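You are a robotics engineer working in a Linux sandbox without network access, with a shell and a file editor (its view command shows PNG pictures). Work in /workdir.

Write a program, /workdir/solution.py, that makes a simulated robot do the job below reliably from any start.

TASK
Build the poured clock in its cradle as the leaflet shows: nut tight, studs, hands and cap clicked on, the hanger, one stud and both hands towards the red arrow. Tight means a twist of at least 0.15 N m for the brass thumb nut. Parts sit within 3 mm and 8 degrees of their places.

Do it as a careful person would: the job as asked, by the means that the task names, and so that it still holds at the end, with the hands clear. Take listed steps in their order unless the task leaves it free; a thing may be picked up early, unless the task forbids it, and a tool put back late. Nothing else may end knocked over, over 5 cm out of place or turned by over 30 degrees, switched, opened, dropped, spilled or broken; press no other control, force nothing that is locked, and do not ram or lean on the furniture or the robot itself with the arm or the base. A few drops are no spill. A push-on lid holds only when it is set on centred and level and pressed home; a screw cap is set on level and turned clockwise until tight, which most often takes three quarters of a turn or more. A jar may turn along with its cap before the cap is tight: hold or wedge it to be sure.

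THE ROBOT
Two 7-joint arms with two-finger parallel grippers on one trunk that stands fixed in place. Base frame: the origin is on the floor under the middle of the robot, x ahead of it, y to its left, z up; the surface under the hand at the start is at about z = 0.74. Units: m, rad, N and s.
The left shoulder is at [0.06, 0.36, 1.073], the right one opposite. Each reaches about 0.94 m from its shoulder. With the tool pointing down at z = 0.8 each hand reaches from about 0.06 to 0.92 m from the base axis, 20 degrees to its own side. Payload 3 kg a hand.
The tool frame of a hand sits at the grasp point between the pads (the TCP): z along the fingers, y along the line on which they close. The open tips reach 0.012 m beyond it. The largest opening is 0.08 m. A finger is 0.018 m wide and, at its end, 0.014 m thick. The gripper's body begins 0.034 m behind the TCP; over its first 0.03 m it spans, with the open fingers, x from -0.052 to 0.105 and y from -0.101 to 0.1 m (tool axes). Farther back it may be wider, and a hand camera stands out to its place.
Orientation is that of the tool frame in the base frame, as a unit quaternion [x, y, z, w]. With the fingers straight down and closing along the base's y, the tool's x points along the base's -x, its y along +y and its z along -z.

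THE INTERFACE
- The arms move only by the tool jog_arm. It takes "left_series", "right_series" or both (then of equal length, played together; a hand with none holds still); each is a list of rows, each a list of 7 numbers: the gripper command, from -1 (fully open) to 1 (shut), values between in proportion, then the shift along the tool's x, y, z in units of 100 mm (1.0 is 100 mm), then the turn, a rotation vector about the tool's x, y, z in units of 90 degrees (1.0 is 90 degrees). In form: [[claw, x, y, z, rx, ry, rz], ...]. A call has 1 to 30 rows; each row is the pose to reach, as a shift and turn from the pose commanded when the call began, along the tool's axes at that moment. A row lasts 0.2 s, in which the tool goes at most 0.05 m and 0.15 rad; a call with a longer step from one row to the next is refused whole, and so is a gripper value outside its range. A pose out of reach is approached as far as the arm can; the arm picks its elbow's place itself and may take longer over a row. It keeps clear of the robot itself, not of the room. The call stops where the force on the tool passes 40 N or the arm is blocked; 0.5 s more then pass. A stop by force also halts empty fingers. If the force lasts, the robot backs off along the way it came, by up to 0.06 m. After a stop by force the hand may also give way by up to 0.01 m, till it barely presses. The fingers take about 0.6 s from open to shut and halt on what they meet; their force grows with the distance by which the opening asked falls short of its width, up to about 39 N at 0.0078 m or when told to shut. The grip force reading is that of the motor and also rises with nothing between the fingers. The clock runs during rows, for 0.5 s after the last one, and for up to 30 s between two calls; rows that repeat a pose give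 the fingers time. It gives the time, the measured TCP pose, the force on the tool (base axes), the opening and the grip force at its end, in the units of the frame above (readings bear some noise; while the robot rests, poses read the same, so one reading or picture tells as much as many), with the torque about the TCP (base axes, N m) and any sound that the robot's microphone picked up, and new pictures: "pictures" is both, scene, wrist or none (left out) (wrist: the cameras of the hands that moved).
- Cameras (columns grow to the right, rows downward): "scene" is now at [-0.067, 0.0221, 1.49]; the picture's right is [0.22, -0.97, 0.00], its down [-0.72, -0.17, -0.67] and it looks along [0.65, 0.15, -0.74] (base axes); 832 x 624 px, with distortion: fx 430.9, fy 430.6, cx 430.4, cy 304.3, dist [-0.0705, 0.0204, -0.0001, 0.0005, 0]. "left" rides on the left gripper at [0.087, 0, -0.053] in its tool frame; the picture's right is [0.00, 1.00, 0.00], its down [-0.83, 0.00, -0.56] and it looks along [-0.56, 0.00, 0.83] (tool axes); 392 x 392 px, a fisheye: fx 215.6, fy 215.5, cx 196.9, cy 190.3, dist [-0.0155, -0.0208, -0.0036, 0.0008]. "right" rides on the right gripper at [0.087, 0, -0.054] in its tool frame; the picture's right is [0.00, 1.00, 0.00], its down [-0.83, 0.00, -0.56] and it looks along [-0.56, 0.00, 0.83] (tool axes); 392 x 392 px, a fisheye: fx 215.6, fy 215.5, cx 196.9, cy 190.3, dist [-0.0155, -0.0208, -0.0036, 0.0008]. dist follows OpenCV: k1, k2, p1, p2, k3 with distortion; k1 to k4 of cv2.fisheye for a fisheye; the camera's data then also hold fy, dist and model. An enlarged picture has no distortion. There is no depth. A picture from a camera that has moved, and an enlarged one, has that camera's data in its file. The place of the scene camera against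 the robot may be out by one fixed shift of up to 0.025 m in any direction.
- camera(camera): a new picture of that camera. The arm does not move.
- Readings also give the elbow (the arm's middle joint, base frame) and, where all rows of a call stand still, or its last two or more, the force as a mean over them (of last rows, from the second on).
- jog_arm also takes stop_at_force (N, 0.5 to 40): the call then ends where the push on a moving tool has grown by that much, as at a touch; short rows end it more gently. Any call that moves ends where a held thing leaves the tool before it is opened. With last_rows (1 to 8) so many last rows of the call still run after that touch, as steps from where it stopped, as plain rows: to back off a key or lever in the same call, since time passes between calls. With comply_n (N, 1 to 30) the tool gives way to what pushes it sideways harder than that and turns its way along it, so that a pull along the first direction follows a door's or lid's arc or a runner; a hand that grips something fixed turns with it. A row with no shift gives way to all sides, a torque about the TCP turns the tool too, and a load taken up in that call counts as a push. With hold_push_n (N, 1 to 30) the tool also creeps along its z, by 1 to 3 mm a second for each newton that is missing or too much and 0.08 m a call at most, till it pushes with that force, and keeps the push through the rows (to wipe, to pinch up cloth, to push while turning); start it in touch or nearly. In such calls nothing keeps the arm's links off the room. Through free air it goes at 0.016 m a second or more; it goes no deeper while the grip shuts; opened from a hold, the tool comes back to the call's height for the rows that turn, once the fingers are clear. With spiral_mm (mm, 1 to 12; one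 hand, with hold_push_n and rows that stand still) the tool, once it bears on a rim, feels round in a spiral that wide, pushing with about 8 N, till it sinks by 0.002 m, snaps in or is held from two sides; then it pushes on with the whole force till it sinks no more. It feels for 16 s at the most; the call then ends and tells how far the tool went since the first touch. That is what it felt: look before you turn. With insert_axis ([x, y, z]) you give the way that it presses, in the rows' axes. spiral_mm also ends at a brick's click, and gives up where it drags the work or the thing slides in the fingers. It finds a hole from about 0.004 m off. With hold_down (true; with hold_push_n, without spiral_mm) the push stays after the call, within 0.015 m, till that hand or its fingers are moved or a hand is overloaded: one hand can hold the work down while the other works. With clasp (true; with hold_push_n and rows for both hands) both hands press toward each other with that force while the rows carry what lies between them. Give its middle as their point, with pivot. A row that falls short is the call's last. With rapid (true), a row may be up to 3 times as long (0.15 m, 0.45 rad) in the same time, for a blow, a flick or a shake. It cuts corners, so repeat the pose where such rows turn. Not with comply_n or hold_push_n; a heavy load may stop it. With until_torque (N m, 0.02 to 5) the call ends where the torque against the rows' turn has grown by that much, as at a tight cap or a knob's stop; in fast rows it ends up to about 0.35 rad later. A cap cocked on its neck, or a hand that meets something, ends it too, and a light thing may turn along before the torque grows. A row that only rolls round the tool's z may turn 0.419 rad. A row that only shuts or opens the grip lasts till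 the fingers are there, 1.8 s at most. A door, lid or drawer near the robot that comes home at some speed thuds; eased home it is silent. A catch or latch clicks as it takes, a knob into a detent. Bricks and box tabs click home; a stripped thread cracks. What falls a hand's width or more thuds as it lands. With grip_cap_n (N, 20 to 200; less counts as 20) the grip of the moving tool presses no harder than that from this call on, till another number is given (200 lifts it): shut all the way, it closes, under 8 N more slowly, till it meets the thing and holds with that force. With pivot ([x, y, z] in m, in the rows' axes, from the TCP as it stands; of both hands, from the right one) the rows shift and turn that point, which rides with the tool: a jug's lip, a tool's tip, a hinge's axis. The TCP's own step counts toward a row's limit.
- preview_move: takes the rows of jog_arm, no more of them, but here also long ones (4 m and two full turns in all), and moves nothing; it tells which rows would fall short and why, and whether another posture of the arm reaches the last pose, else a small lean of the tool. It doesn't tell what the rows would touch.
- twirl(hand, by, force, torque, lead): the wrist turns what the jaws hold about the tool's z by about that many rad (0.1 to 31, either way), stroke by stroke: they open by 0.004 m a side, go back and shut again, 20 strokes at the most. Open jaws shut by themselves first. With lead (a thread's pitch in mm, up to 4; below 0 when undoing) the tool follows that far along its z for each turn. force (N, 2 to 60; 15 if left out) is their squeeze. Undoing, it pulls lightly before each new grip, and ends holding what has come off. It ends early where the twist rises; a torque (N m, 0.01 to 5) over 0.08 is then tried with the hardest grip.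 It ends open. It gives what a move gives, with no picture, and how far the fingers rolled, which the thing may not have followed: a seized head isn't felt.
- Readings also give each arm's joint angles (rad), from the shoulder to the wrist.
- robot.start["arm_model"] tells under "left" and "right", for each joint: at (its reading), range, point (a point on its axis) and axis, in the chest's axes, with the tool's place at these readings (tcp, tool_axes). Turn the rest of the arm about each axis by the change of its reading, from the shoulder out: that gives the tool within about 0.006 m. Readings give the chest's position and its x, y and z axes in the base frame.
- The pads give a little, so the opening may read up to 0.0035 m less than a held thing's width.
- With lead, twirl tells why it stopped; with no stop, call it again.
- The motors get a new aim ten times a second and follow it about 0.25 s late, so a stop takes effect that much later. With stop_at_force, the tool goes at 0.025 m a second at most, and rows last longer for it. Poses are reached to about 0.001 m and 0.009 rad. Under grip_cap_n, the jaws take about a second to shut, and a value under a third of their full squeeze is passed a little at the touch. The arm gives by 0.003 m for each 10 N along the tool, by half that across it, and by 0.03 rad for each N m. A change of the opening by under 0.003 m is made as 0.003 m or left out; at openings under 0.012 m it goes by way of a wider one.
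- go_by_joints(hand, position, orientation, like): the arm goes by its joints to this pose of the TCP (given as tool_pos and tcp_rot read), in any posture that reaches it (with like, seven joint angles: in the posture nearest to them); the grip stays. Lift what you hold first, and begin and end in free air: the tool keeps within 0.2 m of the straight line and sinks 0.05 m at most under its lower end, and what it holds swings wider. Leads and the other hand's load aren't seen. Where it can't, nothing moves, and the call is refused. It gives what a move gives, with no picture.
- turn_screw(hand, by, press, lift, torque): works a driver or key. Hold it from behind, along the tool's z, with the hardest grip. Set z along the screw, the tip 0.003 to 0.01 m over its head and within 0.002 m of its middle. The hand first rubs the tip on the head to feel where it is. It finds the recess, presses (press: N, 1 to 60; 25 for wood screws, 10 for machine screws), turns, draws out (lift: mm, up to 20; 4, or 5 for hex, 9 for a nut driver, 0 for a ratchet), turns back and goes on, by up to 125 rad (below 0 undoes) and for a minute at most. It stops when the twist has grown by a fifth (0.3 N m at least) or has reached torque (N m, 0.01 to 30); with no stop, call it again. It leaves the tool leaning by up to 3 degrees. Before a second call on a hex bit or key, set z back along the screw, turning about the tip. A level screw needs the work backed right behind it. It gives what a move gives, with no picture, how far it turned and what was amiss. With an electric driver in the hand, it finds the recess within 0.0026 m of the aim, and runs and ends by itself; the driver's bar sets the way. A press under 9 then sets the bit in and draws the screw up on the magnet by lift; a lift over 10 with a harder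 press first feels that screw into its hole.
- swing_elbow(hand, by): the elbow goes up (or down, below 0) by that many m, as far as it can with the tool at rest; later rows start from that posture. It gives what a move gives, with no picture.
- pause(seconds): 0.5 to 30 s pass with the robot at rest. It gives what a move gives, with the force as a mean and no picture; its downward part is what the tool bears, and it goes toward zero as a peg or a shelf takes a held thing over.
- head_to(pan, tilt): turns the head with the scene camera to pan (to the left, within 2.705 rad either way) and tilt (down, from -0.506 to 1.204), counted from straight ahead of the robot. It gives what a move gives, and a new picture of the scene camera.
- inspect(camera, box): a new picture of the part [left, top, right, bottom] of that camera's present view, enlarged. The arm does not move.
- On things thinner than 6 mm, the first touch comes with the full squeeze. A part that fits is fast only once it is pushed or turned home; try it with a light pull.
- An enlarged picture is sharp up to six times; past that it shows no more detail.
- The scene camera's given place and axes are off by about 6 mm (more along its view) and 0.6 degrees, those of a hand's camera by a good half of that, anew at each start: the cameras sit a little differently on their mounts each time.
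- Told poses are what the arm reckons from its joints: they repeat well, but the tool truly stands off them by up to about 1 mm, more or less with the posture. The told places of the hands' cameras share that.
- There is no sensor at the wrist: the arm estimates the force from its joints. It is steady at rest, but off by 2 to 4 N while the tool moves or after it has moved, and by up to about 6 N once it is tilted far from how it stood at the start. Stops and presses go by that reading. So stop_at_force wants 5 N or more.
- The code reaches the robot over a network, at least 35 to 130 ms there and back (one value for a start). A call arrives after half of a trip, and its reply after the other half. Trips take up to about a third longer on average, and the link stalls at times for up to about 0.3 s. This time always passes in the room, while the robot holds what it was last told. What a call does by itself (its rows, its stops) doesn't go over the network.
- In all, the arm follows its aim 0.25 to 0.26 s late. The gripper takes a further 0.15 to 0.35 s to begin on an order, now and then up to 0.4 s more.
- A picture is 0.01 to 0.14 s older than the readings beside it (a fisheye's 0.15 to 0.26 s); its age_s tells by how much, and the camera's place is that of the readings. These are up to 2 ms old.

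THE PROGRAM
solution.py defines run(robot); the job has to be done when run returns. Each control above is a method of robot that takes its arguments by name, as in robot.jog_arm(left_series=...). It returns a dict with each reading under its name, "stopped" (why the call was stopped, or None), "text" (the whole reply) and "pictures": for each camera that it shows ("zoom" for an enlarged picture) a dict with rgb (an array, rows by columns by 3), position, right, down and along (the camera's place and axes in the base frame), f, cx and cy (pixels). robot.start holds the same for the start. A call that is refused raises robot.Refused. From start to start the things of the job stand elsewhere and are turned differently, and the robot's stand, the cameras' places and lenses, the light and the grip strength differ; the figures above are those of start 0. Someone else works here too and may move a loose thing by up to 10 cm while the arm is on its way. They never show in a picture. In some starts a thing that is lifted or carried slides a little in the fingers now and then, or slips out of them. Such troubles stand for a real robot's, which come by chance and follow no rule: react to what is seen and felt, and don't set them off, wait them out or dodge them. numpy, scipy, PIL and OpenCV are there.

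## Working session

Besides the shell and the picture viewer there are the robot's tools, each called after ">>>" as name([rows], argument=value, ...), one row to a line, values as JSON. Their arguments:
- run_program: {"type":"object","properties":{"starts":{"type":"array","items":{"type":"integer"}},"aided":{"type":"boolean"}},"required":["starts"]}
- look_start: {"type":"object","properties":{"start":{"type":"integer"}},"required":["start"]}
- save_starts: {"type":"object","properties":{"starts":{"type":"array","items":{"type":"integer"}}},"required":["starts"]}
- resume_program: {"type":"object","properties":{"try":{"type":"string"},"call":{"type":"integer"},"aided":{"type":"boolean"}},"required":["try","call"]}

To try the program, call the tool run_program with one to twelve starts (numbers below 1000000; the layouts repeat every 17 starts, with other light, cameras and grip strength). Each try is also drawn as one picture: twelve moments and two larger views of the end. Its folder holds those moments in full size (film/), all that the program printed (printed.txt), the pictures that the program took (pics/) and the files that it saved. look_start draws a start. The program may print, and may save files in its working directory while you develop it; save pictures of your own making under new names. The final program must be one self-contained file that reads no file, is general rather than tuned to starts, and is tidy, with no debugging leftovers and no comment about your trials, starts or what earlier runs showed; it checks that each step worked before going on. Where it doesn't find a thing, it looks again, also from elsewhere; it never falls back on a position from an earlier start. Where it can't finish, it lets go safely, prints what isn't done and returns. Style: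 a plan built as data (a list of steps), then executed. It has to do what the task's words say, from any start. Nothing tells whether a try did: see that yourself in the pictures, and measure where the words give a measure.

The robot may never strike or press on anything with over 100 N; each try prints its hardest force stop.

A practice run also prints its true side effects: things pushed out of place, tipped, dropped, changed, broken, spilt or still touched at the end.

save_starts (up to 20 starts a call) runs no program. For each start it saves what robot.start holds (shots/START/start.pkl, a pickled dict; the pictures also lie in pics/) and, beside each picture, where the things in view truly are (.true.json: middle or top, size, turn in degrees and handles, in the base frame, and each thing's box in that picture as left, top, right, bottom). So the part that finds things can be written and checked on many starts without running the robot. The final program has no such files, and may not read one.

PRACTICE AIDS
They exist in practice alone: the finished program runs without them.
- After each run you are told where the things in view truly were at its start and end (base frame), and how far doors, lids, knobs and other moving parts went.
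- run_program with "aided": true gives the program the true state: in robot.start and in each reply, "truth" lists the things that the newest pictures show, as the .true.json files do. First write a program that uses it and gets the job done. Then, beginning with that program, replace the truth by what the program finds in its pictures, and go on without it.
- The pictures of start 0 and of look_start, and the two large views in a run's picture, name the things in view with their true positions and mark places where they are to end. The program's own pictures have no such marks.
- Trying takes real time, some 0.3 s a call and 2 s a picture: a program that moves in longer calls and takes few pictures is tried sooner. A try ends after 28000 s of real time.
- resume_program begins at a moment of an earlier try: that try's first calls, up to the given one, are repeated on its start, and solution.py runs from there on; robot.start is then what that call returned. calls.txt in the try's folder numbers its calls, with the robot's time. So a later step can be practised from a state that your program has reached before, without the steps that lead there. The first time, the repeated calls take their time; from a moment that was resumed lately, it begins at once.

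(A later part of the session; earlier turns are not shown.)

```bash
cd /workdir; sed -n 700,740p src/g_job.py; cat src/d_arm.py
```

```text
NUT_TOP = [("brass", drum(11.1, 61))]
YELLOW_ON = placed(PARTS["yellow hand"].shape, Pose(63.2 * MM * UP))
WHITE_ON = placed(PARTS["white hand"].shape, Pose(69 * MM * UP))
STUD_HOLES = [Seat("stud", 52, 1.3, 4.2, 4.2, [("hole", drum(2.5, 52))], HOLE_CIRCLE, hour) for hour in (12, 3, 6, 9)]

PLAN = [
    Step("look over the bench", Job.get_ready, []),
    Step("movement into the nest, hanger to the arrow", Job.fit_movement, [Seat("movement", 30, 0, 9, 6, POSTS)]),
    Step("face over the shaft", Job.fit_face, [Seat("face", 46, 0, 34, 0, [])]),
    Step("nut tight, a stud hole to the arrow", Job.fit_nut, [Seat("nut", 52, 5.2, 20, 4, shaft_above(52))]),
    *(Step(f"{nth} stud clicked in", Job.click_on, STUD_HOLES) for nth in ("first", "second", "third", "fourth")),
    Step("yellow hand clicked on, to the arrow", Job.click_on,
         [Seat("yellow hand", 63.2, 1.5, 12.5, 4, NUT_TOP + shaft_above(61))]),
    Step("white hand clicked on, to the arrow", Job.click_on,
         [Seat("white hand", 69, 1.5, 6.5, 6, NUT_TOP + YELLOW_ON + shaft_above(67.2))]),
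    Step("cap clicked on", Job.click_on, [Seat("cap", 73, 1.5, 3.5, 2.6, WHITE_ON + shaft_above(73))]),
]


def run(robot):
    job = Job(robot)
    for index, step in enumerate(PLAN):
        if not job.carry_out(step):
            print("Not done: " + "; ".join(step.text for step in PLAN[index:]))
            break
    else:
        print("The clock is built.")
    with suppress(Trouble):
        job.recover(for_good=True)

# ---------------------------------------------------------------- the arms

TIP = 12.3 * MM  # how far the fingers reach beyond the TCP
WIDEST = 0.08
FULL_STRETCH = 0.715  # from the shoulder to the wrist
BODY = np.vstack([block(range(-32, 33, 16), range(-102, 103, 17), [-39]), block([-32, 32], [-102, 102], [-65, -90]),
                  block([-54], range(-45, 46, 15), [-46, -90]), block([50, 67, 84, 101], range(-36, 37, 18), [-50]),
                  block([101], [-36, 0, 36], [-90]), drum(75, -140, -200, -260, count=10)])  # points on a hand


def finger_points(width, opening):
    """Points all over the fingers on their way between two openings (tool frame)."""
    return np.vstack([block(np.linspace(-9, 9, 5), side * np.linspace(width / 2 / MM, opening / 2 / MM + thick, 6), [z])
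                      for side in (-1, 1) for z, thick in ((TIP / MM, 14), (3, 15), (-6, 17), (-20, 25))])


def finger_solids(opening):
    """What the fingers hide from their camera (tool frame)."""
    return [block([-x, x], side * (opening / 2 / MM + np.array(ys)), zs) for side in (-1, 1)
            for x, ys, zs in ((10.5, [0.5, 13], [-7, 10.5]), (13, [3, 28], [-45, -4]))]


class Chain:
    """The joints of one arm, to tell which poses it reaches."""

    def __init__(self, model, chest):
        self.rest = np.array(model["at"])
        self.low, self.high = np.array(model["range"]).T
        self.axes = np.array(model["axis"]) @ chest.rot.T
        self.points = chest(model["point"])
        self.tool = chest @ Pose(model["tcp"], np.array(model["tool_axes"]).T)

    def forward(self, joints):
        moved, points, axes = Pose(), [], []
        for point, axis, angle in zip(self.points, self.axes, joints - self.rest):
            points.append(moved(point))
            axes.append(moved.rot @ axis)
            rot = turn(*axis * angle)
            moved = moved @ Pose(point - rot @ point, rot)
        tool = moved @ self.tool
        return tool, np.hstack([np.cross(axes, tool.at - points), axes]).T

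    def solve(self, pose, joints, rounds):
        """Joint angles for a pose, starting from the given ones, and by how much they miss it."""
        for _ in range(rounds):
            tool, jacobian = self.forward(joints)
            error = np.r_[pose.at - tool.at, rotvec(pose.rot @ tool.rot.T)]
            inverse = jacobian.T @ np.linalg.inv(jacobian @ jacobian.T + 1e-4 * np.eye(6))
            ease = np.maximum(0, self.low + 0.3 - joints) - np.maximum(0, joints - self.high + 0.3)
            step = inverse @ error + 0.3 * (ease - inverse @ jacobian @ ease)
            joints = np.clip(joints + step * min(1, 0.4 / (abs(step).max() + 1e-9)), self.low, self.high)
        return joints, norm(error[:3]) + 0.1 * norm(error[3:])


class Arm:
    """One arm with its gripper. It keeps track of the commanded pose, from which rows are counted."""

    def __init__(self, rig, side):
        self.rig, self.side = rig, side
        start = rig.robot.start
        self.chain = Chain(start["arm_model"][side], Pose(start["chest position"], np.array(start["chest axes"]).T))
        self.shoulder = self.chain.points[0]
        rest = self.chain.tool
        self.middle_twist = (bearing(-rest.rot[:, 0]) - bearing(rest.at - self.shoulder) + self.chain.axes[6, 2]
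                             * ((self.chain.low[6] + self.chain.high[6]) / 2 - self.chain.rest[6]))
        outward = np.sign(self.shoulder[1])
        self.parking = Pose([0.34, outward * 0.5, TABLE + 0.27], attitude(outward * 15 * DEG))
        self.home = self.posture(self.parking)[0]
        self.optics = start["pictures"][side]
        self.lens = self.pose.inverse @ View(self.optics).camera
        self.opening, self.load, self.hold = self.reading("grip_width"), None, None
        self.take_measured()

    def reading(self, name):
        return self.rig.readings[f"{self.side}_{name}"]

    @property
    def pose(self):
        return Pose(self.reading("tool_pos"), Rotation.from_quat(self.reading("tcp_rot")).as_matrix())

    @property
    def force(self):
        return np.array(self.reading("ft_force"))

    @property
    def is_parked(self):
        return norm(self.aim.at - self.parking.at) < 0.02

    def grips(self, kind):
        """Tells whether the fingers stand as they do with such a part between them."""
        part = PARTS[kind]
        return abs(self.reading("grip_width") + MM - (part.height if kind == "face" else part.width)) < 2.5 * MM

    def take_measured(self):
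        self.aim, self.doubt, self.samples = self.pose, np.inf, 0

    def polar(self, pose):
        """A pose as distance, azimuth, height, twist and swing about this shoulder."""
        offset = pose.at - self.shoulder
        rot = turn(z=-bearing(offset)) @ pose.rot @ DOWN
        swing = np.cross(UP, rot[:, 2])
        swing *= np.arctan2(norm(swing), rot[2, 2]) / max(norm(swing), 1e-9)
        twist = self.middle_twist + wrap(bearing(turn(*-swing) @ rot[:, 0]) - self.middle_twist)
        return np.array([norm(offset[:2]), bearing(offset), offset[2], twist, *swing[:2]])

    def arc(self, start, end, count, pull_in=0.0):
        """Poses from one to the other that stay within the range of the wrist."""
        first, last = self.polar(start), self.polar(end)
        poses = []
        for share in np.linspace(0, 1, count + 1)[1:]:
            distance, azimuth, height, twist, *swing = first + (last - first) * share
            place = self.shoulder + (distance - pull_in * np.sin(np.pi * share)) * level(azimuth) + height * UP
            poses.append(Pose(place, turn(z=azimuth) @ turn(*swing) @ attitude(twist)))
        return poses

    def stretch(self, pose):
        x, y, z = pose.inverse(self.shoulder)
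        return np.hypot(np.hypot(x, y) - 0.088, z + 0.207)

    def strain(self, pose):
        """How awkward a pose is for this arm: near 0 when easy, infinite when out of reach."""
        stretch, twist = self.stretch(pose), abs(self.polar(pose)[3] - self.middle_twist)
        if stretch > FULL_STRETCH or twist > 158 * DEG:
            return np.inf
        return (max(0, stretch - 0.68) / 0.025) ** 2 + (max(0, twist - 110 * DEG) / (45 * DEG)) ** 2

    def posture(self, pose):
        """The joint angles with which the arm gets to a pose from its first one, and by how much they miss it."""
        joints = self.chain.rest
        for between in self.arc(self.chain.tool, pose, 5):
            joints, _ = self.chain.solve(between, joints, 3)
        return self.chain.solve(pose, joints, 12)

    def reaches(self, pose):
        if np.isinf(self.strain(pose)):
            return False
        joints, miss = self.posture(pose)
        return miss < 2 * MM and min((joints - self.chain.low).min(), (self.chain.high - joints).min()) > 0.12

    def follow(self, poses, openings=None, touching=False, **options):
        """Goes through the poses, a row for each, and returns the last reply."""
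        rows = list(zip(poses, openings or [self.opening] * len(poses)))
        travelled = norm(poses[-1].at - self.aim.at)
        while rows:
            count = 15 if len(rows) > 15 and norm(np.ptp([self.polar(pose)[3] for pose, _ in rows[:30]])) > 2.5 else 30
            batch, rows = rows[:count], rows[count:]
            series = []
            for pose, opening in batch:
                step = self.aim.inverse @ pose
                series.append([float(np.clip(1 - 2 * opening / WIDEST, -1, 1)), *(10 * step.at).tolist(),
                               *(rotvec(step.rot) / (90 * DEG)).tolist()])
            reply = self.rig.call("jog_arm", **{f"{self.side}_series": series}, **options)
            self.aim, self.opening = batch[-1]
            if reply["stopped"]:
                self.take_measured()
                if self.load and "left the tool" in reply["stopped"]:
                    kind, self.load = self.load, None
                    raise Trouble(f"the {kind} has slipped out of the fingers")
                if not touching:
                    raise Trouble(f"the {self.side} arm was stopped: {reply['stopped']}")
                return reply
        if not touching:
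            self.settle(travelled)
        return reply

    def settle(self, travelled):
        """In free air the measured pose scatters about the commanded one, so it corrects the account."""
        measured = self.pose
        miss, twist = measured.at - self.aim.at, rotvec(measured.rot @ self.aim.rot.T)
        if np.isfinite(self.doubt) and (norm(miss) > 6 * MM or norm(twist) > 2 * DEG):
            self.take_measured()
            raise Trouble(f"the {self.side} arm fell short")
        self.samples = min(self.samples + 1, 6)
        self.doubt = min(self.doubt, 1.0) + (0.003 * travelled) ** 2
        gain = self.doubt / (self.doubt + (0.45 * MM) ** 2)
        self.doubt *= 1 - gain
        self.aim = Pose(self.aim.at + gain * miss, turn(*twist / self.samples) @ self.aim.rot)

    def line(self, start, end, step):
        swing = rotvec(end.rot @ start.rot.T)
        count = int(max(norm(end.at - start.at) / step, norm(swing) / min(0.12, 5 * step))) + 1
        return [Pose(start.at + (end.at - start.at) * share, turn(*swing * share) @ start.rot)
                for share in np.linspace(0, 1, count + 1)[1:]]

    def move(self, pose, opening=None, step=0.03, rest=1, **options):
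        """Goes straight to a pose and stays there for some rows."""
        self.opening = self.opening if opening is None else opening
        return self.follow(self.line(self.aim, pose, step) + [pose] * rest, **options)

    def grip(self, opening, **options):
        self.move(self.aim, opening, rest=0, **options)

    def clear(self, pose, terrain):
        """Tells whether the hand and its load stay well above everything in this pose."""
        return terrain.clearance(pose(np.vstack([BODY, finger_points(0, WIDEST), *self.carried()])), 20) > 12 * MM

    def drawn_in(self, pose):
        """The pose, or one nearer to the shoulder if it is too far."""
        while self.stretch(pose) > FULL_STRETCH:
            pose += -2 * MM * level(bearing(pose.at - self.shoulder))
        return pose

    def travel(self, pose, terrain, opening=None):
        """Goes up, over and down to a pose, as low as the things on the way allow."""
        for pull_in, height in product((0, 0.08), TABLE + np.array([0.07, 0.1, 0.13, 0.17, 0.22, 0.28])):
            start, end = (self.drawn_in(stop + max(0, height - stop.at[2]) * UP) for stop in (self.aim, pose))
            distance, azimuth, rise, twist, *swing = abs(self.polar(end) - self.polar(start))
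            count = max((np.hypot(distance + np.pi * pull_in, rise) + 0.9 * azimuth) / 0.04,
                        (azimuth + twist + norm(swing)) / 0.13)
            way = self.arc(start, end, int(count) + 1, pull_in)
            if all(self.clear(between, terrain) for between in [start] + way):
                break
        if opening is not None and abs(opening - self.opening) > MM:
            self.move(start, rest=0)
            self.opening = opening
        self.follow(self.line(self.aim, start, 0.03) + way + self.line(end, pose, 0.03) + [pose] * 3)

    def park(self, terrain, opening=None):
        """Goes out of the way. The elbow stays where steep leans have taken it, so it is set back there."""
        self.travel(self.parking, terrain, opening)
        if abs(self.reading("joint angles") - self.home).max() > 0.4:
            with suppress(Trouble):
                self.rig.call("go_by_joints", hand=self.side, position=self.parking.at.tolist(), like=self.home.tolist(),
                              orientation=Rotation.from_matrix(self.parking.rot).as_quat().tolist())
            self.take_measured()

    def lower(self, pose, slow=8 * MM, force=5):
        """Goes down to a pose, feeling its way at the end, and returns how far above it the tool stopped."""
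        if self.aim.at[2] > pose.at[2] + slow + MM:
            self.move(pose + slow * UP, step=0.01, rest=0)
        self.move(pose, step=1.5 * MM, touching=True, stop_at_force=force)
        return self.pose.at[2] - pose.at[2]

    def rise(self, height):
        above = Pose([*self.aim.at[:2], self.pose.at[2] + height], self.aim.rot)
        self.move(self.drawn_in(above) if height > 0.03 else above, step=8 * MM, rest=0)

    def look(self, points, margin):
        """An enlarged view of these points and the margin (mm) round them, with the fingers ruled out."""
        view = self.rig.zoom(self.side, self.optics, (self.pose @ self.lens).inverse(padded(points, margin)))
        view.camera = self.pose @ self.lens
        view.blank([self.pose(solid) for solid in finger_solids(self.reading("grip_width"))])
        return view

    def carried(self):
        return [self.hold(solid) for _, solid in PARTS[self.load].shape] if self.load else []

    def calibrate(self):
        """Finds how the camera really sits on the open gripper, from the finger pads in its picture."""
        view = self.rig.zoom(self.side, self.optics, self.lens.inverse(padded(points_of(PADS), 10)))
        view.camera = self.lens
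        pads = observe(view, PADS, guess(Pose(), 4, (0.35, 0.01, 0.35)))
        if pads.support > 0.6:
            self.lens = pads.pose.inverse @ self.lens


class Rig:
    """The robot with its newest readings."""

    def __init__(self, robot):
        self.robot, self.readings, self.snaps = robot, robot.start, 0
        self.arms = [Arm(self, "left"), Arm(self, "right")]

    def call(self, control, **arguments):
        try:
            reply = getattr(self.robot, control)(**arguments)
        except self.robot.Refused as refusal:
            raise Trouble(f"{control} was refused: {refusal}") from refusal
        if "left_tool_pos" in reply:
            self.readings = reply
        self.snaps += "snap" in str(reply.get("heard"))
        return reply

    def zoom(self, camera, optics, points):
        """An enlarged view that takes in these points, given in the camera's own frame."""
        matrix = np.array([[optics["f"], 0, optics["cx"]], [0, optics["fy"], optics["cy"]], [0, 0, 1]])
        project = cv2.fisheye.projectPoints if optics["model"] == "fisheye" else cv2.projectPoints
        ahead = np.maximum(points, [-np.inf, -np.inf, 0.02])[None]
        pixels = project(ahead, np.zeros(3), np.zeros(3), matrix, np.array(optics["dist"]))[0].reshape(-1, 2)
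        size = np.array(optics["rgb"].shape[1::-1])
        half = size * np.clip((np.ptp(pixels, axis=0) / size).max(), 1 / 6, 0.9) / 2
        middle = np.clip((pixels.min(0) + pixels.max(0)) / 2, half, size - half)
        box = np.rint([*middle - half, *middle + half]).astype(int).tolist()
        return View(self.call("inspect", camera=camera, box=box)["pictures"]["zoom"])
```

```bash
cd /workdir; cat src/a_base.py src/b_vision.py src/c_parts.py
```

```text
"""Builds the poured clock in its cradle, in the order of the leaflet.

The head camera finds the things roughly, the hand cameras measure them, and a small planner picks
the arm and the grasp for each part. Lengths are in m; the sizes of the parts are written in mm.
"""
from collections import namedtuple
from contextlib import suppress
from itertools import accumulate, islice, product

import cv2
import numpy as np
from scipy.optimize import least_squares
from scipy.spatial.transform import Rotation

MM = 0.001
DEG = np.pi / 180
UP = np.array([0.0, 0.0, 1.0])
DOWN = np.diag([-1.0, 1.0, -1.0])  # a tool that points down, its camera towards the robot
TABLE = 0.74  # about; each thing's height is measured
norm = np.linalg.norm


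class Trouble(Exception):
    """A step did not go as it should and has to be tried again."""


# ---------------------------------------------------------------- geometry

def turn(x=0.0, y=0.0, z=0.0):
    """The matrix of a rotation vector."""
    return cv2.Rodrigues(np.array([x, y, z], float))[0]


def rotvec(rot):
    return Rotation.from_matrix(rot).as_rotvec()


def level(angle):
    """The level unit vector at this angle."""
    return np.array([np.cos(angle), np.sin(angle), 0.0])


def bearing(vector):
    return np.arctan2(vector[1], vector[0])


def wrap(angle, period=2 * np.pi):
    return (angle + period / 2) % period - period / 2


def off_ray(eye, through, point):
    """How far a point lies off the ray from the eye through another one."""
    return norm(np.cross(through - eye, point - eye)) / norm(through - eye)


def attitude(heading, lean=0.0):
    """A tool whose camera looks along the heading and whose fingers lean that way."""
    return turn(z=heading) @ turn(y=-lean) @ DOWN


class Pose:
    """A place and an orientation. Calling it maps points from its frame to the outer one."""

    def __init__(self, at=(0, 0, 0), rot=np.eye(3)):
        self.at, self.rot = np.array(at, float), np.array(rot, float)

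    def __call__(self, points):
        return np.asarray(points) @ self.rot.T + self.at

    def __matmul__(self, other):
        return Pose(self(other.at), self.rot @ other.rot)

    def __add__(self, shift):
        return Pose(self.at + shift, self.rot)

    @property
    def inverse(self):
        return Pose(-self.at @ self.rot, self.rot.T)

    @property
    def yaw(self):
        return bearing(self.rot[:, 0])

    @property
    def tilt(self):
        return np.arccos(np.clip(self.rot[2, 2], -1, 1))


def flat(at, yaw=0.0):
    return Pose(at, turn(z=yaw))


def drum(radius, *heights, at=(0, 0), count=40):
    """Rings round an upright axis, from sizes in mm."""
    return MM * np.array([radius * level(angle) + [*at, height] for height in heights
                          for angle in np.arange(count) * 2 * np.pi / count])


def block(xs, ys, zs):
    """All points of a grid, from sizes in mm."""
    return MM * np.array(list(product(xs, ys, zs)), float)


def padded(points, margin):
    """The points with a margin (mm) round each."""
    return (points[:, None] + block(*[[-0.8 * margin, 0.8 * margin]] * 3)).reshape(-1, 3)



# ---------------------------------------------------------------- measuring in pictures

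CUES = {  # each is high on one kind of surface
    "brass": lambda r, g, b: np.maximum(1 - b / np.maximum(r, g), -0.1),
    "shiny brass": lambda r, g, b: np.maximum(CUES["brass"](r, g, b), (b - 195) / 80),  # it may mirror a lamp
    "yellow": lambda r, g, b: np.maximum(np.minimum(r, g) - b, 0) / 200,
    "red": lambda r, g, b: 1 - g / r,
    "white": lambda r, g, b: np.log(np.minimum(r, b)),
    "dark": lambda r, g, b: -0.5 * np.log(r + g + b),
    "blue": lambda r, g, b: np.minimum((b - r) / (b + r), 0.3),
    "hole": lambda r, g, b: -0.2 * np.log(np.maximum(b - 0.7 * r, 0) + 8),
}
Outline = namedtuple("Outline", "points normals cues")
Estimate = namedtuple("Estimate", "pose cov support")  # support: the share of the outline seen on edges


class View:
    """An enlarged picture and its camera."""

    def __init__(self, picture):
        self.camera = Pose(picture["position"], np.array([picture["right"], picture["down"], picture["along"]]).T)
        self.focal, self.middle = picture["f"], np.array([picture["cx"], picture["cy"]])
        self.rgb = cv2.GaussianBlur(picture["rgb"].astype(np.float32), (0, 0), 0.8) + 2
        self.maps = {}

    def project(self, points):
        local = (points - self.camera.at) @ self.camera.rot
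        return self.middle + self.focal * local[..., :2] / np.maximum(local[..., 2:], MM)

    def sample(self, points):
        """The colours at a grid of points, NaN where they are out of sight."""
        pixels = self.project(points).astype(np.float32)
        return cv2.remap(self.rgb, pixels, None, cv2.INTER_LINEAR, borderValue=(np.nan,) * 3)

    def pixel_size(self, point):
        return self.camera.inverse(point)[2] / self.focal

    def slopes(self, outline, pose):
        """How far each point of an outline moves outward (pixels) with the shifts and turns of the pose."""
        moves = (self.project(outline.points + 1e-5 * np.eye(3)[:, None]) - self.project(outline.points)) / 1e-5
        shifts = (moves * outline.normals).sum(2).T
        return np.hstack([shifts, np.cross(outline.points - pose.at, shifts)])

    def rim(self, solid):
        """The corners of a convex solid that make its silhouette, in order and closed."""
        order = cv2.convexHull(self.project(solid).astype(np.float32), returnPoints=False)[:, 0]
        return solid[np.r_[order, order[0]]]

    def blank(self, solids):
        """Rules out what these convex solids hide."""
        for solid in solids:
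            cv2.fillConvexPoly(self.rgb, self.project(self.rim(solid)).round().astype(np.int32), (np.nan,) * 3)
        self.maps = {}

    def outline(self, shape, pose, spacing=4):
        """Points along the edges of a shape: convex solids (or bare edges) with their cues, front ones last."""
        rims = [self.rim(pose(solid)) if len(solid) > 2 else pose(solid) for _, solid in shape]
        corners = [self.project(rim) for rim in rims]
        sides = [np.diff(ring, axis=0) for ring in corners]
        outward = [side[:, ::-1] * [1, -1] / (norm(side, axis=1, keepdims=True) + 1e-9) for side in sides]
        found = []
        for index, (cue, _) in enumerate(shape):
            way = np.r_[0, np.cumsum(norm(sides[index], axis=1))]
            marks = np.arange(spacing / 2, min(way[-1], 4000) if cue else 0, spacing)
            points = np.array([np.interp(marks, way, column) for column in rims[index].T]).T
            seen = np.ones(len(marks), bool)
            for other, (other_cue, solid) in enumerate(shape):
                if len(solid) > 2 and (other > index or other < index and other_cue == cue):
                    beyond = self.project(points) @ outward[other].T - (corners[other][1:] * outward[other]).sum(1)
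                    seen &= beyond.max(1) > 1.5
            normals = outward[index][np.searchsorted(way, marks[seen]) - 1]
            found.append((points[seen], normals, np.full(len(normals), cue or "")))
        return Outline(*(np.concatenate(column) for column in zip(*found)))

    def contrast(self, outline, pixels, gap):
        """The cue inside less the cue outside, at a row of pixels for each point. NaN where hidden."""
        values = np.zeros(pixels.shape[:2])
        for cue in set(outline.cues):
            if cue not in self.maps:
                self.maps[cue] = CUES[cue](*cv2.split(self.rgb))
            own = outline.cues == cue
            for sign in (1, -1):
                spots = (pixels[own] - sign * gap * outline.normals[own, None]).astype(np.float32)
                values[own] += sign * cv2.remap(self.maps[cue], spots, None, cv2.INTER_LINEAR, borderValue=np.nan)
        return np.where(outline.cues[:, None] == "white", abs(values), values)  # shaded white may be the darker side

    def edges(self, outline, reach):
        """For each point of an outline, how far out the best edge lies (pixels) and how clear it is."""
        offsets = np.arange(-reach - 1, reach + 2)
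        pixels = self.project(outline.points)[:, None] + offsets[:, None] * outline.normals[:, None]
        profile = self.contrast(outline, pixels, 1.5)
        visible = np.isfinite(profile[:, reach - 1:reach + 4]).all(1)
        profile = np.nan_to_num(profile)
        best = (profile * (1 - 0.6 * (offsets / (reach + 1)) ** 2))[:, 1:-1].argmax(1) + 1
        before, peak, after = (profile[np.arange(len(best)), best + step] for step in (-1, 0, 1))
        fraction = np.clip(0.5 * (after - before) / np.maximum(2 * peak - before - after, 1e-6), -1, 1)
        return offsets[best] + fraction, np.clip((peak - 0.02) / 0.06, 0, 1) * visible, visible


def guess(pose, shifts, turns):
    """An estimate that may be off by about these shifts (mm) and turns (degrees) along x, y and z."""
    return Estimate(pose, np.diag(np.r_[np.ones(3) * shifts * MM, np.ones(3) * turns * DEG] ** 2), 0.0)


def widened(estimate, shifts):
    return estimate._replace(cov=estimate.cov + guess(None, shifts, 0).cov)


def nudged(pose, change):
    return Pose(pose.at + change[:3], turn(*change[3:]) @ pose.rot)


def search(view, shape, estimate):
    """Tries a grid of likely poses. Returns the one with the most contrast and the grid's step in pixels."""
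    pose, root = estimate.pose, np.linalg.cholesky(estimate.cov)
    outline = view.outline(shape, pose, 6)
    if len(outline.points) < 6:
        raise Trouble("a thing is out of sight")
    _, sigmas, axes = np.linalg.svd(view.slopes(outline, pose) @ root, full_matrices=False)
    sigmas *= np.sqrt(2 / len(outline.points))
    step = 2
    while np.prod(2 * np.round(2.8 * sigmas / step) + 1) > 5000:
        step *= 1.1
    counts = np.round(2.8 * sigmas / step)
    grid = np.array(list(product(*(np.arange(-count, count + 1) for count in counts)))) * step / (sigmas + 1e-9)
    changes = grid @ axes @ root.T
    points = outline.points[:, None] + changes[:, :3] + np.cross(changes[:, 3:], outline.points[:, None] - pose.at)
    scores = np.clip(np.nan_to_num(view.contrast(outline, view.project(points), step)), -0.3, 0.3).sum(0)
    return nudged(pose, changes[(scores * (1 - 0.012 * (grid ** 2).sum(1))).argmax()]), step


def observe(view, shape, estimate):
    """Improves an estimate by pulling the outline of the shape onto the edges in a view."""
    prior = estimate.cov + guess(None, 0.3, 0.05).cov
    pose, step = search(view, shape, estimate._replace(cov=prior))
    stiffness = np.linalg.inv(prior)
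    for reach in np.geomspace(max(2.5 * step, 1.5 * MM / view.pixel_size(pose.at)), 4, 7).round().astype(int):
        outline = view.outline(shape, pose)
        offsets, clear, visible = view.edges(outline, reach)
        slopes = view.slopes(outline, pose)
        weights = clear / (1 + (offsets / (0.4 * reach)) ** 2) ** 2 * 25 / (visible.sum() + 25)
        cov = np.linalg.inv(stiffness + slopes.T @ (weights[:, None] * slopes))
        back = np.r_[estimate.pose.at - pose.at, rotvec(estimate.pose.rot @ pose.rot.T)]
        pose = nudged(pose, cov @ (slopes.T @ (weights * offsets) + stiffness @ back))
    return Estimate(pose, cov, (clear / (1 + (offsets / 1.5) ** 4)).sum() / (visible.sum() + 5))


def likeliest(views, shape, guesses):
    """Follows each guess through all views and returns the estimate that explains them best."""
    results = []
    for first in guesses:
        steps = list(accumulate(views, lambda estimate, view: observe(view, shape, estimate), initial=first))[1:]
        moved = steps[-1].pose.at - first.pose.at
        support = np.mean([step.support for step in steps])
        results.append((support - 0.005 * moved[2] ** 2 / first.cov[2, 2], steps[-1]._replace(support=support)))
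    return max(results, key=lambda result: result[0])[1]


# ---------------------------------------------------------------- the parts

# A part's frame has its origin in the middle of the underside (for a stud: of its head), z along the shaft
# and x towards the hanger, the arrow or the tip. The cradle's origin is on the table, under the nest.

def pointer(cue, length):
    blade = np.vstack([block([x], [-half, half], [0.8, 3]) for x, half in ((4, 4.7), (length - 8, 3.5), (length, 0))])
    return [(cue, blade), (cue, drum(8.2, 0, 4))]


def facing_sides():
    """The edges of both finger pads, fully open, as their own camera sees them (tool frame)."""
    edges = MM * np.array([[(9.3, 41.5, 9.35), (9.3, 46.5, 9.35)], [(9.7, 48.75, 8.3), (9.7, 48.9, -4.2)],
                           [(8.5, 48, -5.7), (-6.5, 47.85, -5.7)], [(-7.6, 46, -5.63), (-7.6, 42, -5.63)]])
    return [("dark", (edge * [1, side, 1])[::side]) for edge in edges for side in (1, -1)]


def placed(shape, pose):
    return [(cue, pose(solid)) for cue, solid in shape]


def points_of(shape):
    return np.vstack([solid for _, solid in shape])


PADS = facing_sides()
CASE = np.vstack([block([-27.7, 27.7], [-26.5, 26.5], [1, 14.6]), block([-26.5, 26.5], [-27.7, 27.7], [1, 14.6]),
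                  block([-26.5, 26.5], [-26.5, 26.5], [0, 15.7])])
HANGER = block([28, 46], [-8, 8], [0, 2])
SHAFT = [("brass", drum(4.6, 16, 30)), (None, drum(2.5, 31, 38)), ("brass", drum(1.5, 38, 47))]
BASE = [("brass", block([-101.2, 131.2], [-101.2, 101.2], [0, 18])),
        ("red", np.vstack([block([99.5], [-12.5, 12.5], [18]), block([128], [0], [18])]))]
POSTS = [("dark", drum(6.7, 21, 45.6, at=corner)) for corner in product((-50, 50), repeat=2)]
NEST = [block([-33, 33], [-33, 33], [30])] + [block([17 * x, 33 * x], [17 * y, 33 * y], [37])
                                              for x, y in product((-1, 1), repeat=2)]
STUD = [("shiny brass", np.vstack([drum(2.45, 0, -4), drum(1.5, -5.4)])),
        ("shiny brass", np.vstack([drum(6.42, 0, 8), drum(5.7, 8.7)]))]
NUT = [("shiny brass", drum(11.2, 0, 9.1)), ("dark", drum(4.3, 9.1))]
CAP = [("red", np.vstack([drum(6.46, 0.1, 8.1), drum(5.8, 8.75)]))]
HOLE_CIRCLE = 71.3

# The ways in which a thing may rest: a turn, and by how many degrees about x, y and z it may differ from that.
UPRIGHT = [(np.eye(3), (0.5, 0.5, 0.1))]
LYING, ON_PIN_AND_RIM = ([(turn(z=yaw) @ turn(y=tilt * DEG), (0.5, 0.5, 10)) for yaw in np.arange(0, 360, 30) * DEG]
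                         for tilt in (90, 48))
LEANING = [(turn(*level(way) * 26 * DEG), (6, 6, 0.1)) for way in np.arange(0, 360, 60) * DEG]
SQUARE = [(turn(z=yaw), 6) for yaw in np.arange(0, 90, 15) * DEG]
POINTING = [(np.eye(3), (2, 2, 5))]


class Part:
    """A kind of thing. The fingers take it by a body of this width and height, keeping off its lowest part.

    It stands a foot above the ground, and can be taken alike from so many sides (0: it is round).
    """

    def __init__(self, shape, rests, width, height, foot=0.0, sides=0, keep_off=-np.inf, middle=None):
        self.shape, self.rests, self.sides = shape, rests, sides
        self.rolls = any(rot[2, 2] < 0.1 for rot, _ in rests)
        self.width, self.height, self.foot, self.keep_off = MM * np.array([width, height, foot, keep_off])
        self.middle = MM * np.array(middle or (0, 0, height / 2))


PARTS = {
    "cradle": Part(BASE + POSTS, [(np.eye(3), (0.1, 0.1, 3))], 200, 18, sides=1, middle=(109, 0, 18)),
    "movement": Part([("dark", CASE)] + SHAFT, SQUARE, 56, 16, sides=4, keep_off=3.5),
    "face": Part([("blue", drum(85, 0, 6, count=90))], [(np.eye(3), (1.5, 1.5, 0.1))], 170, 6),
    "nut": Part(NUT, UPRIGHT + LEANING, 22.5, 9, keep_off=2),
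    "stud": Part(STUD, UPRIGHT + LYING + ON_PIN_AND_RIM, 13, 8.7, foot=5.4),
    "yellow hand": Part(pointer("yellow", 44), POINTING, 16, 4, foot=8, sides=2, keep_off=-1),
    "white hand": Part(pointer("white", 62.3), POINTING, 16, 4, foot=8, sides=2, keep_off=-1),
    "cap": Part(CAP, UPRIGHT + LYING, 13, 8.75),
}


def identify(kind, views, rough, doubt):
    """The pose of a thing whose middle is within about this doubt (mm) of where the rough pose has it."""
    part = PARTS[kind]
    middle = Pose(rough(part.middle), rough.rot) if kind != "cradle" else rough @ Pose(part.middle)
    guesses = [guess(middle @ Pose(rot=rot) @ Pose(-part.middle), (doubt, doubt, 4), turns) for rot, turns in part.rests]
    found = likeliest(views, part.shape, guesses)
    if kind == "movement":
        quarters = [found.pose @ flat((0, 0, 0), yaw) for yaw in np.arange(4) * 90 * DEG]
        return found._replace(pose=max(quarters, key=lambda pose: hanger_clarity(views, pose)))
    if part.rolls and found.pose.tilt < 20 * DEG and top_roughness(views, found.pose) > 0.05:
        flipped = found.pose @ Pose(2 * part.middle, turn(x=np.pi))
        return likeliest(views, part.shape, [guess(flipped, 1.5, 0.5)])
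    return found


def hanger_clarity(views, pose):
    """How clearly edges show where the hanger of a movement in this pose would have them."""
    clarity = []
    for view in views:
        outline = view.outline([("dark", HANGER), (None, CASE * [1.08, 1.08, 1])], pose, 3)
        pixels = view.project(outline.points)[:, None] + np.arange(-3, 4)[:, None] * outline.normals[:, None]
        clarity.extend(np.minimum(np.ptp(np.nan_to_num(view.contrast(outline, pixels, 1)), axis=1), 0.1))
    return np.sum(clarity) / (len(clarity) + 20)


def top_roughness(views, pose):
    """How uneven the top of a stud or cap looks. It is plain unless the pin or the hole is up."""
    points = np.vstack([drum(radius, 9, count=24) for radius in (1, 2, 3, 4)])
    plane = np.c_[points[:, :2], np.ones(len(points))]
    shades = [np.nan_to_num(np.log(view.sample(pose(points)[None])[0].sum(1))) for view in views]
    return min((shade - plane @ np.linalg.lstsq(plane, shade, rcond=None)[0]).std() for shade in shades)


def hole_bearing(views, face):
    """The bearing of one of the four stud holes of the face."""
    rings = np.array([face(drum(HOLE_CIRCLE + offset, 6, count=720)) for offset in (-0.8, 0, 0.8)])
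    dark = np.concatenate([CUES["hole"](*view.sample(rings).transpose(2, 0, 1)).mean(0).reshape(4, -1) for view in views])
    profile = np.nanmean(dark, axis=0)
    return face.yaw + np.argmax(sum(np.roll(profile, step) for step in range(-3, 4))) * 0.5 * DEG
```

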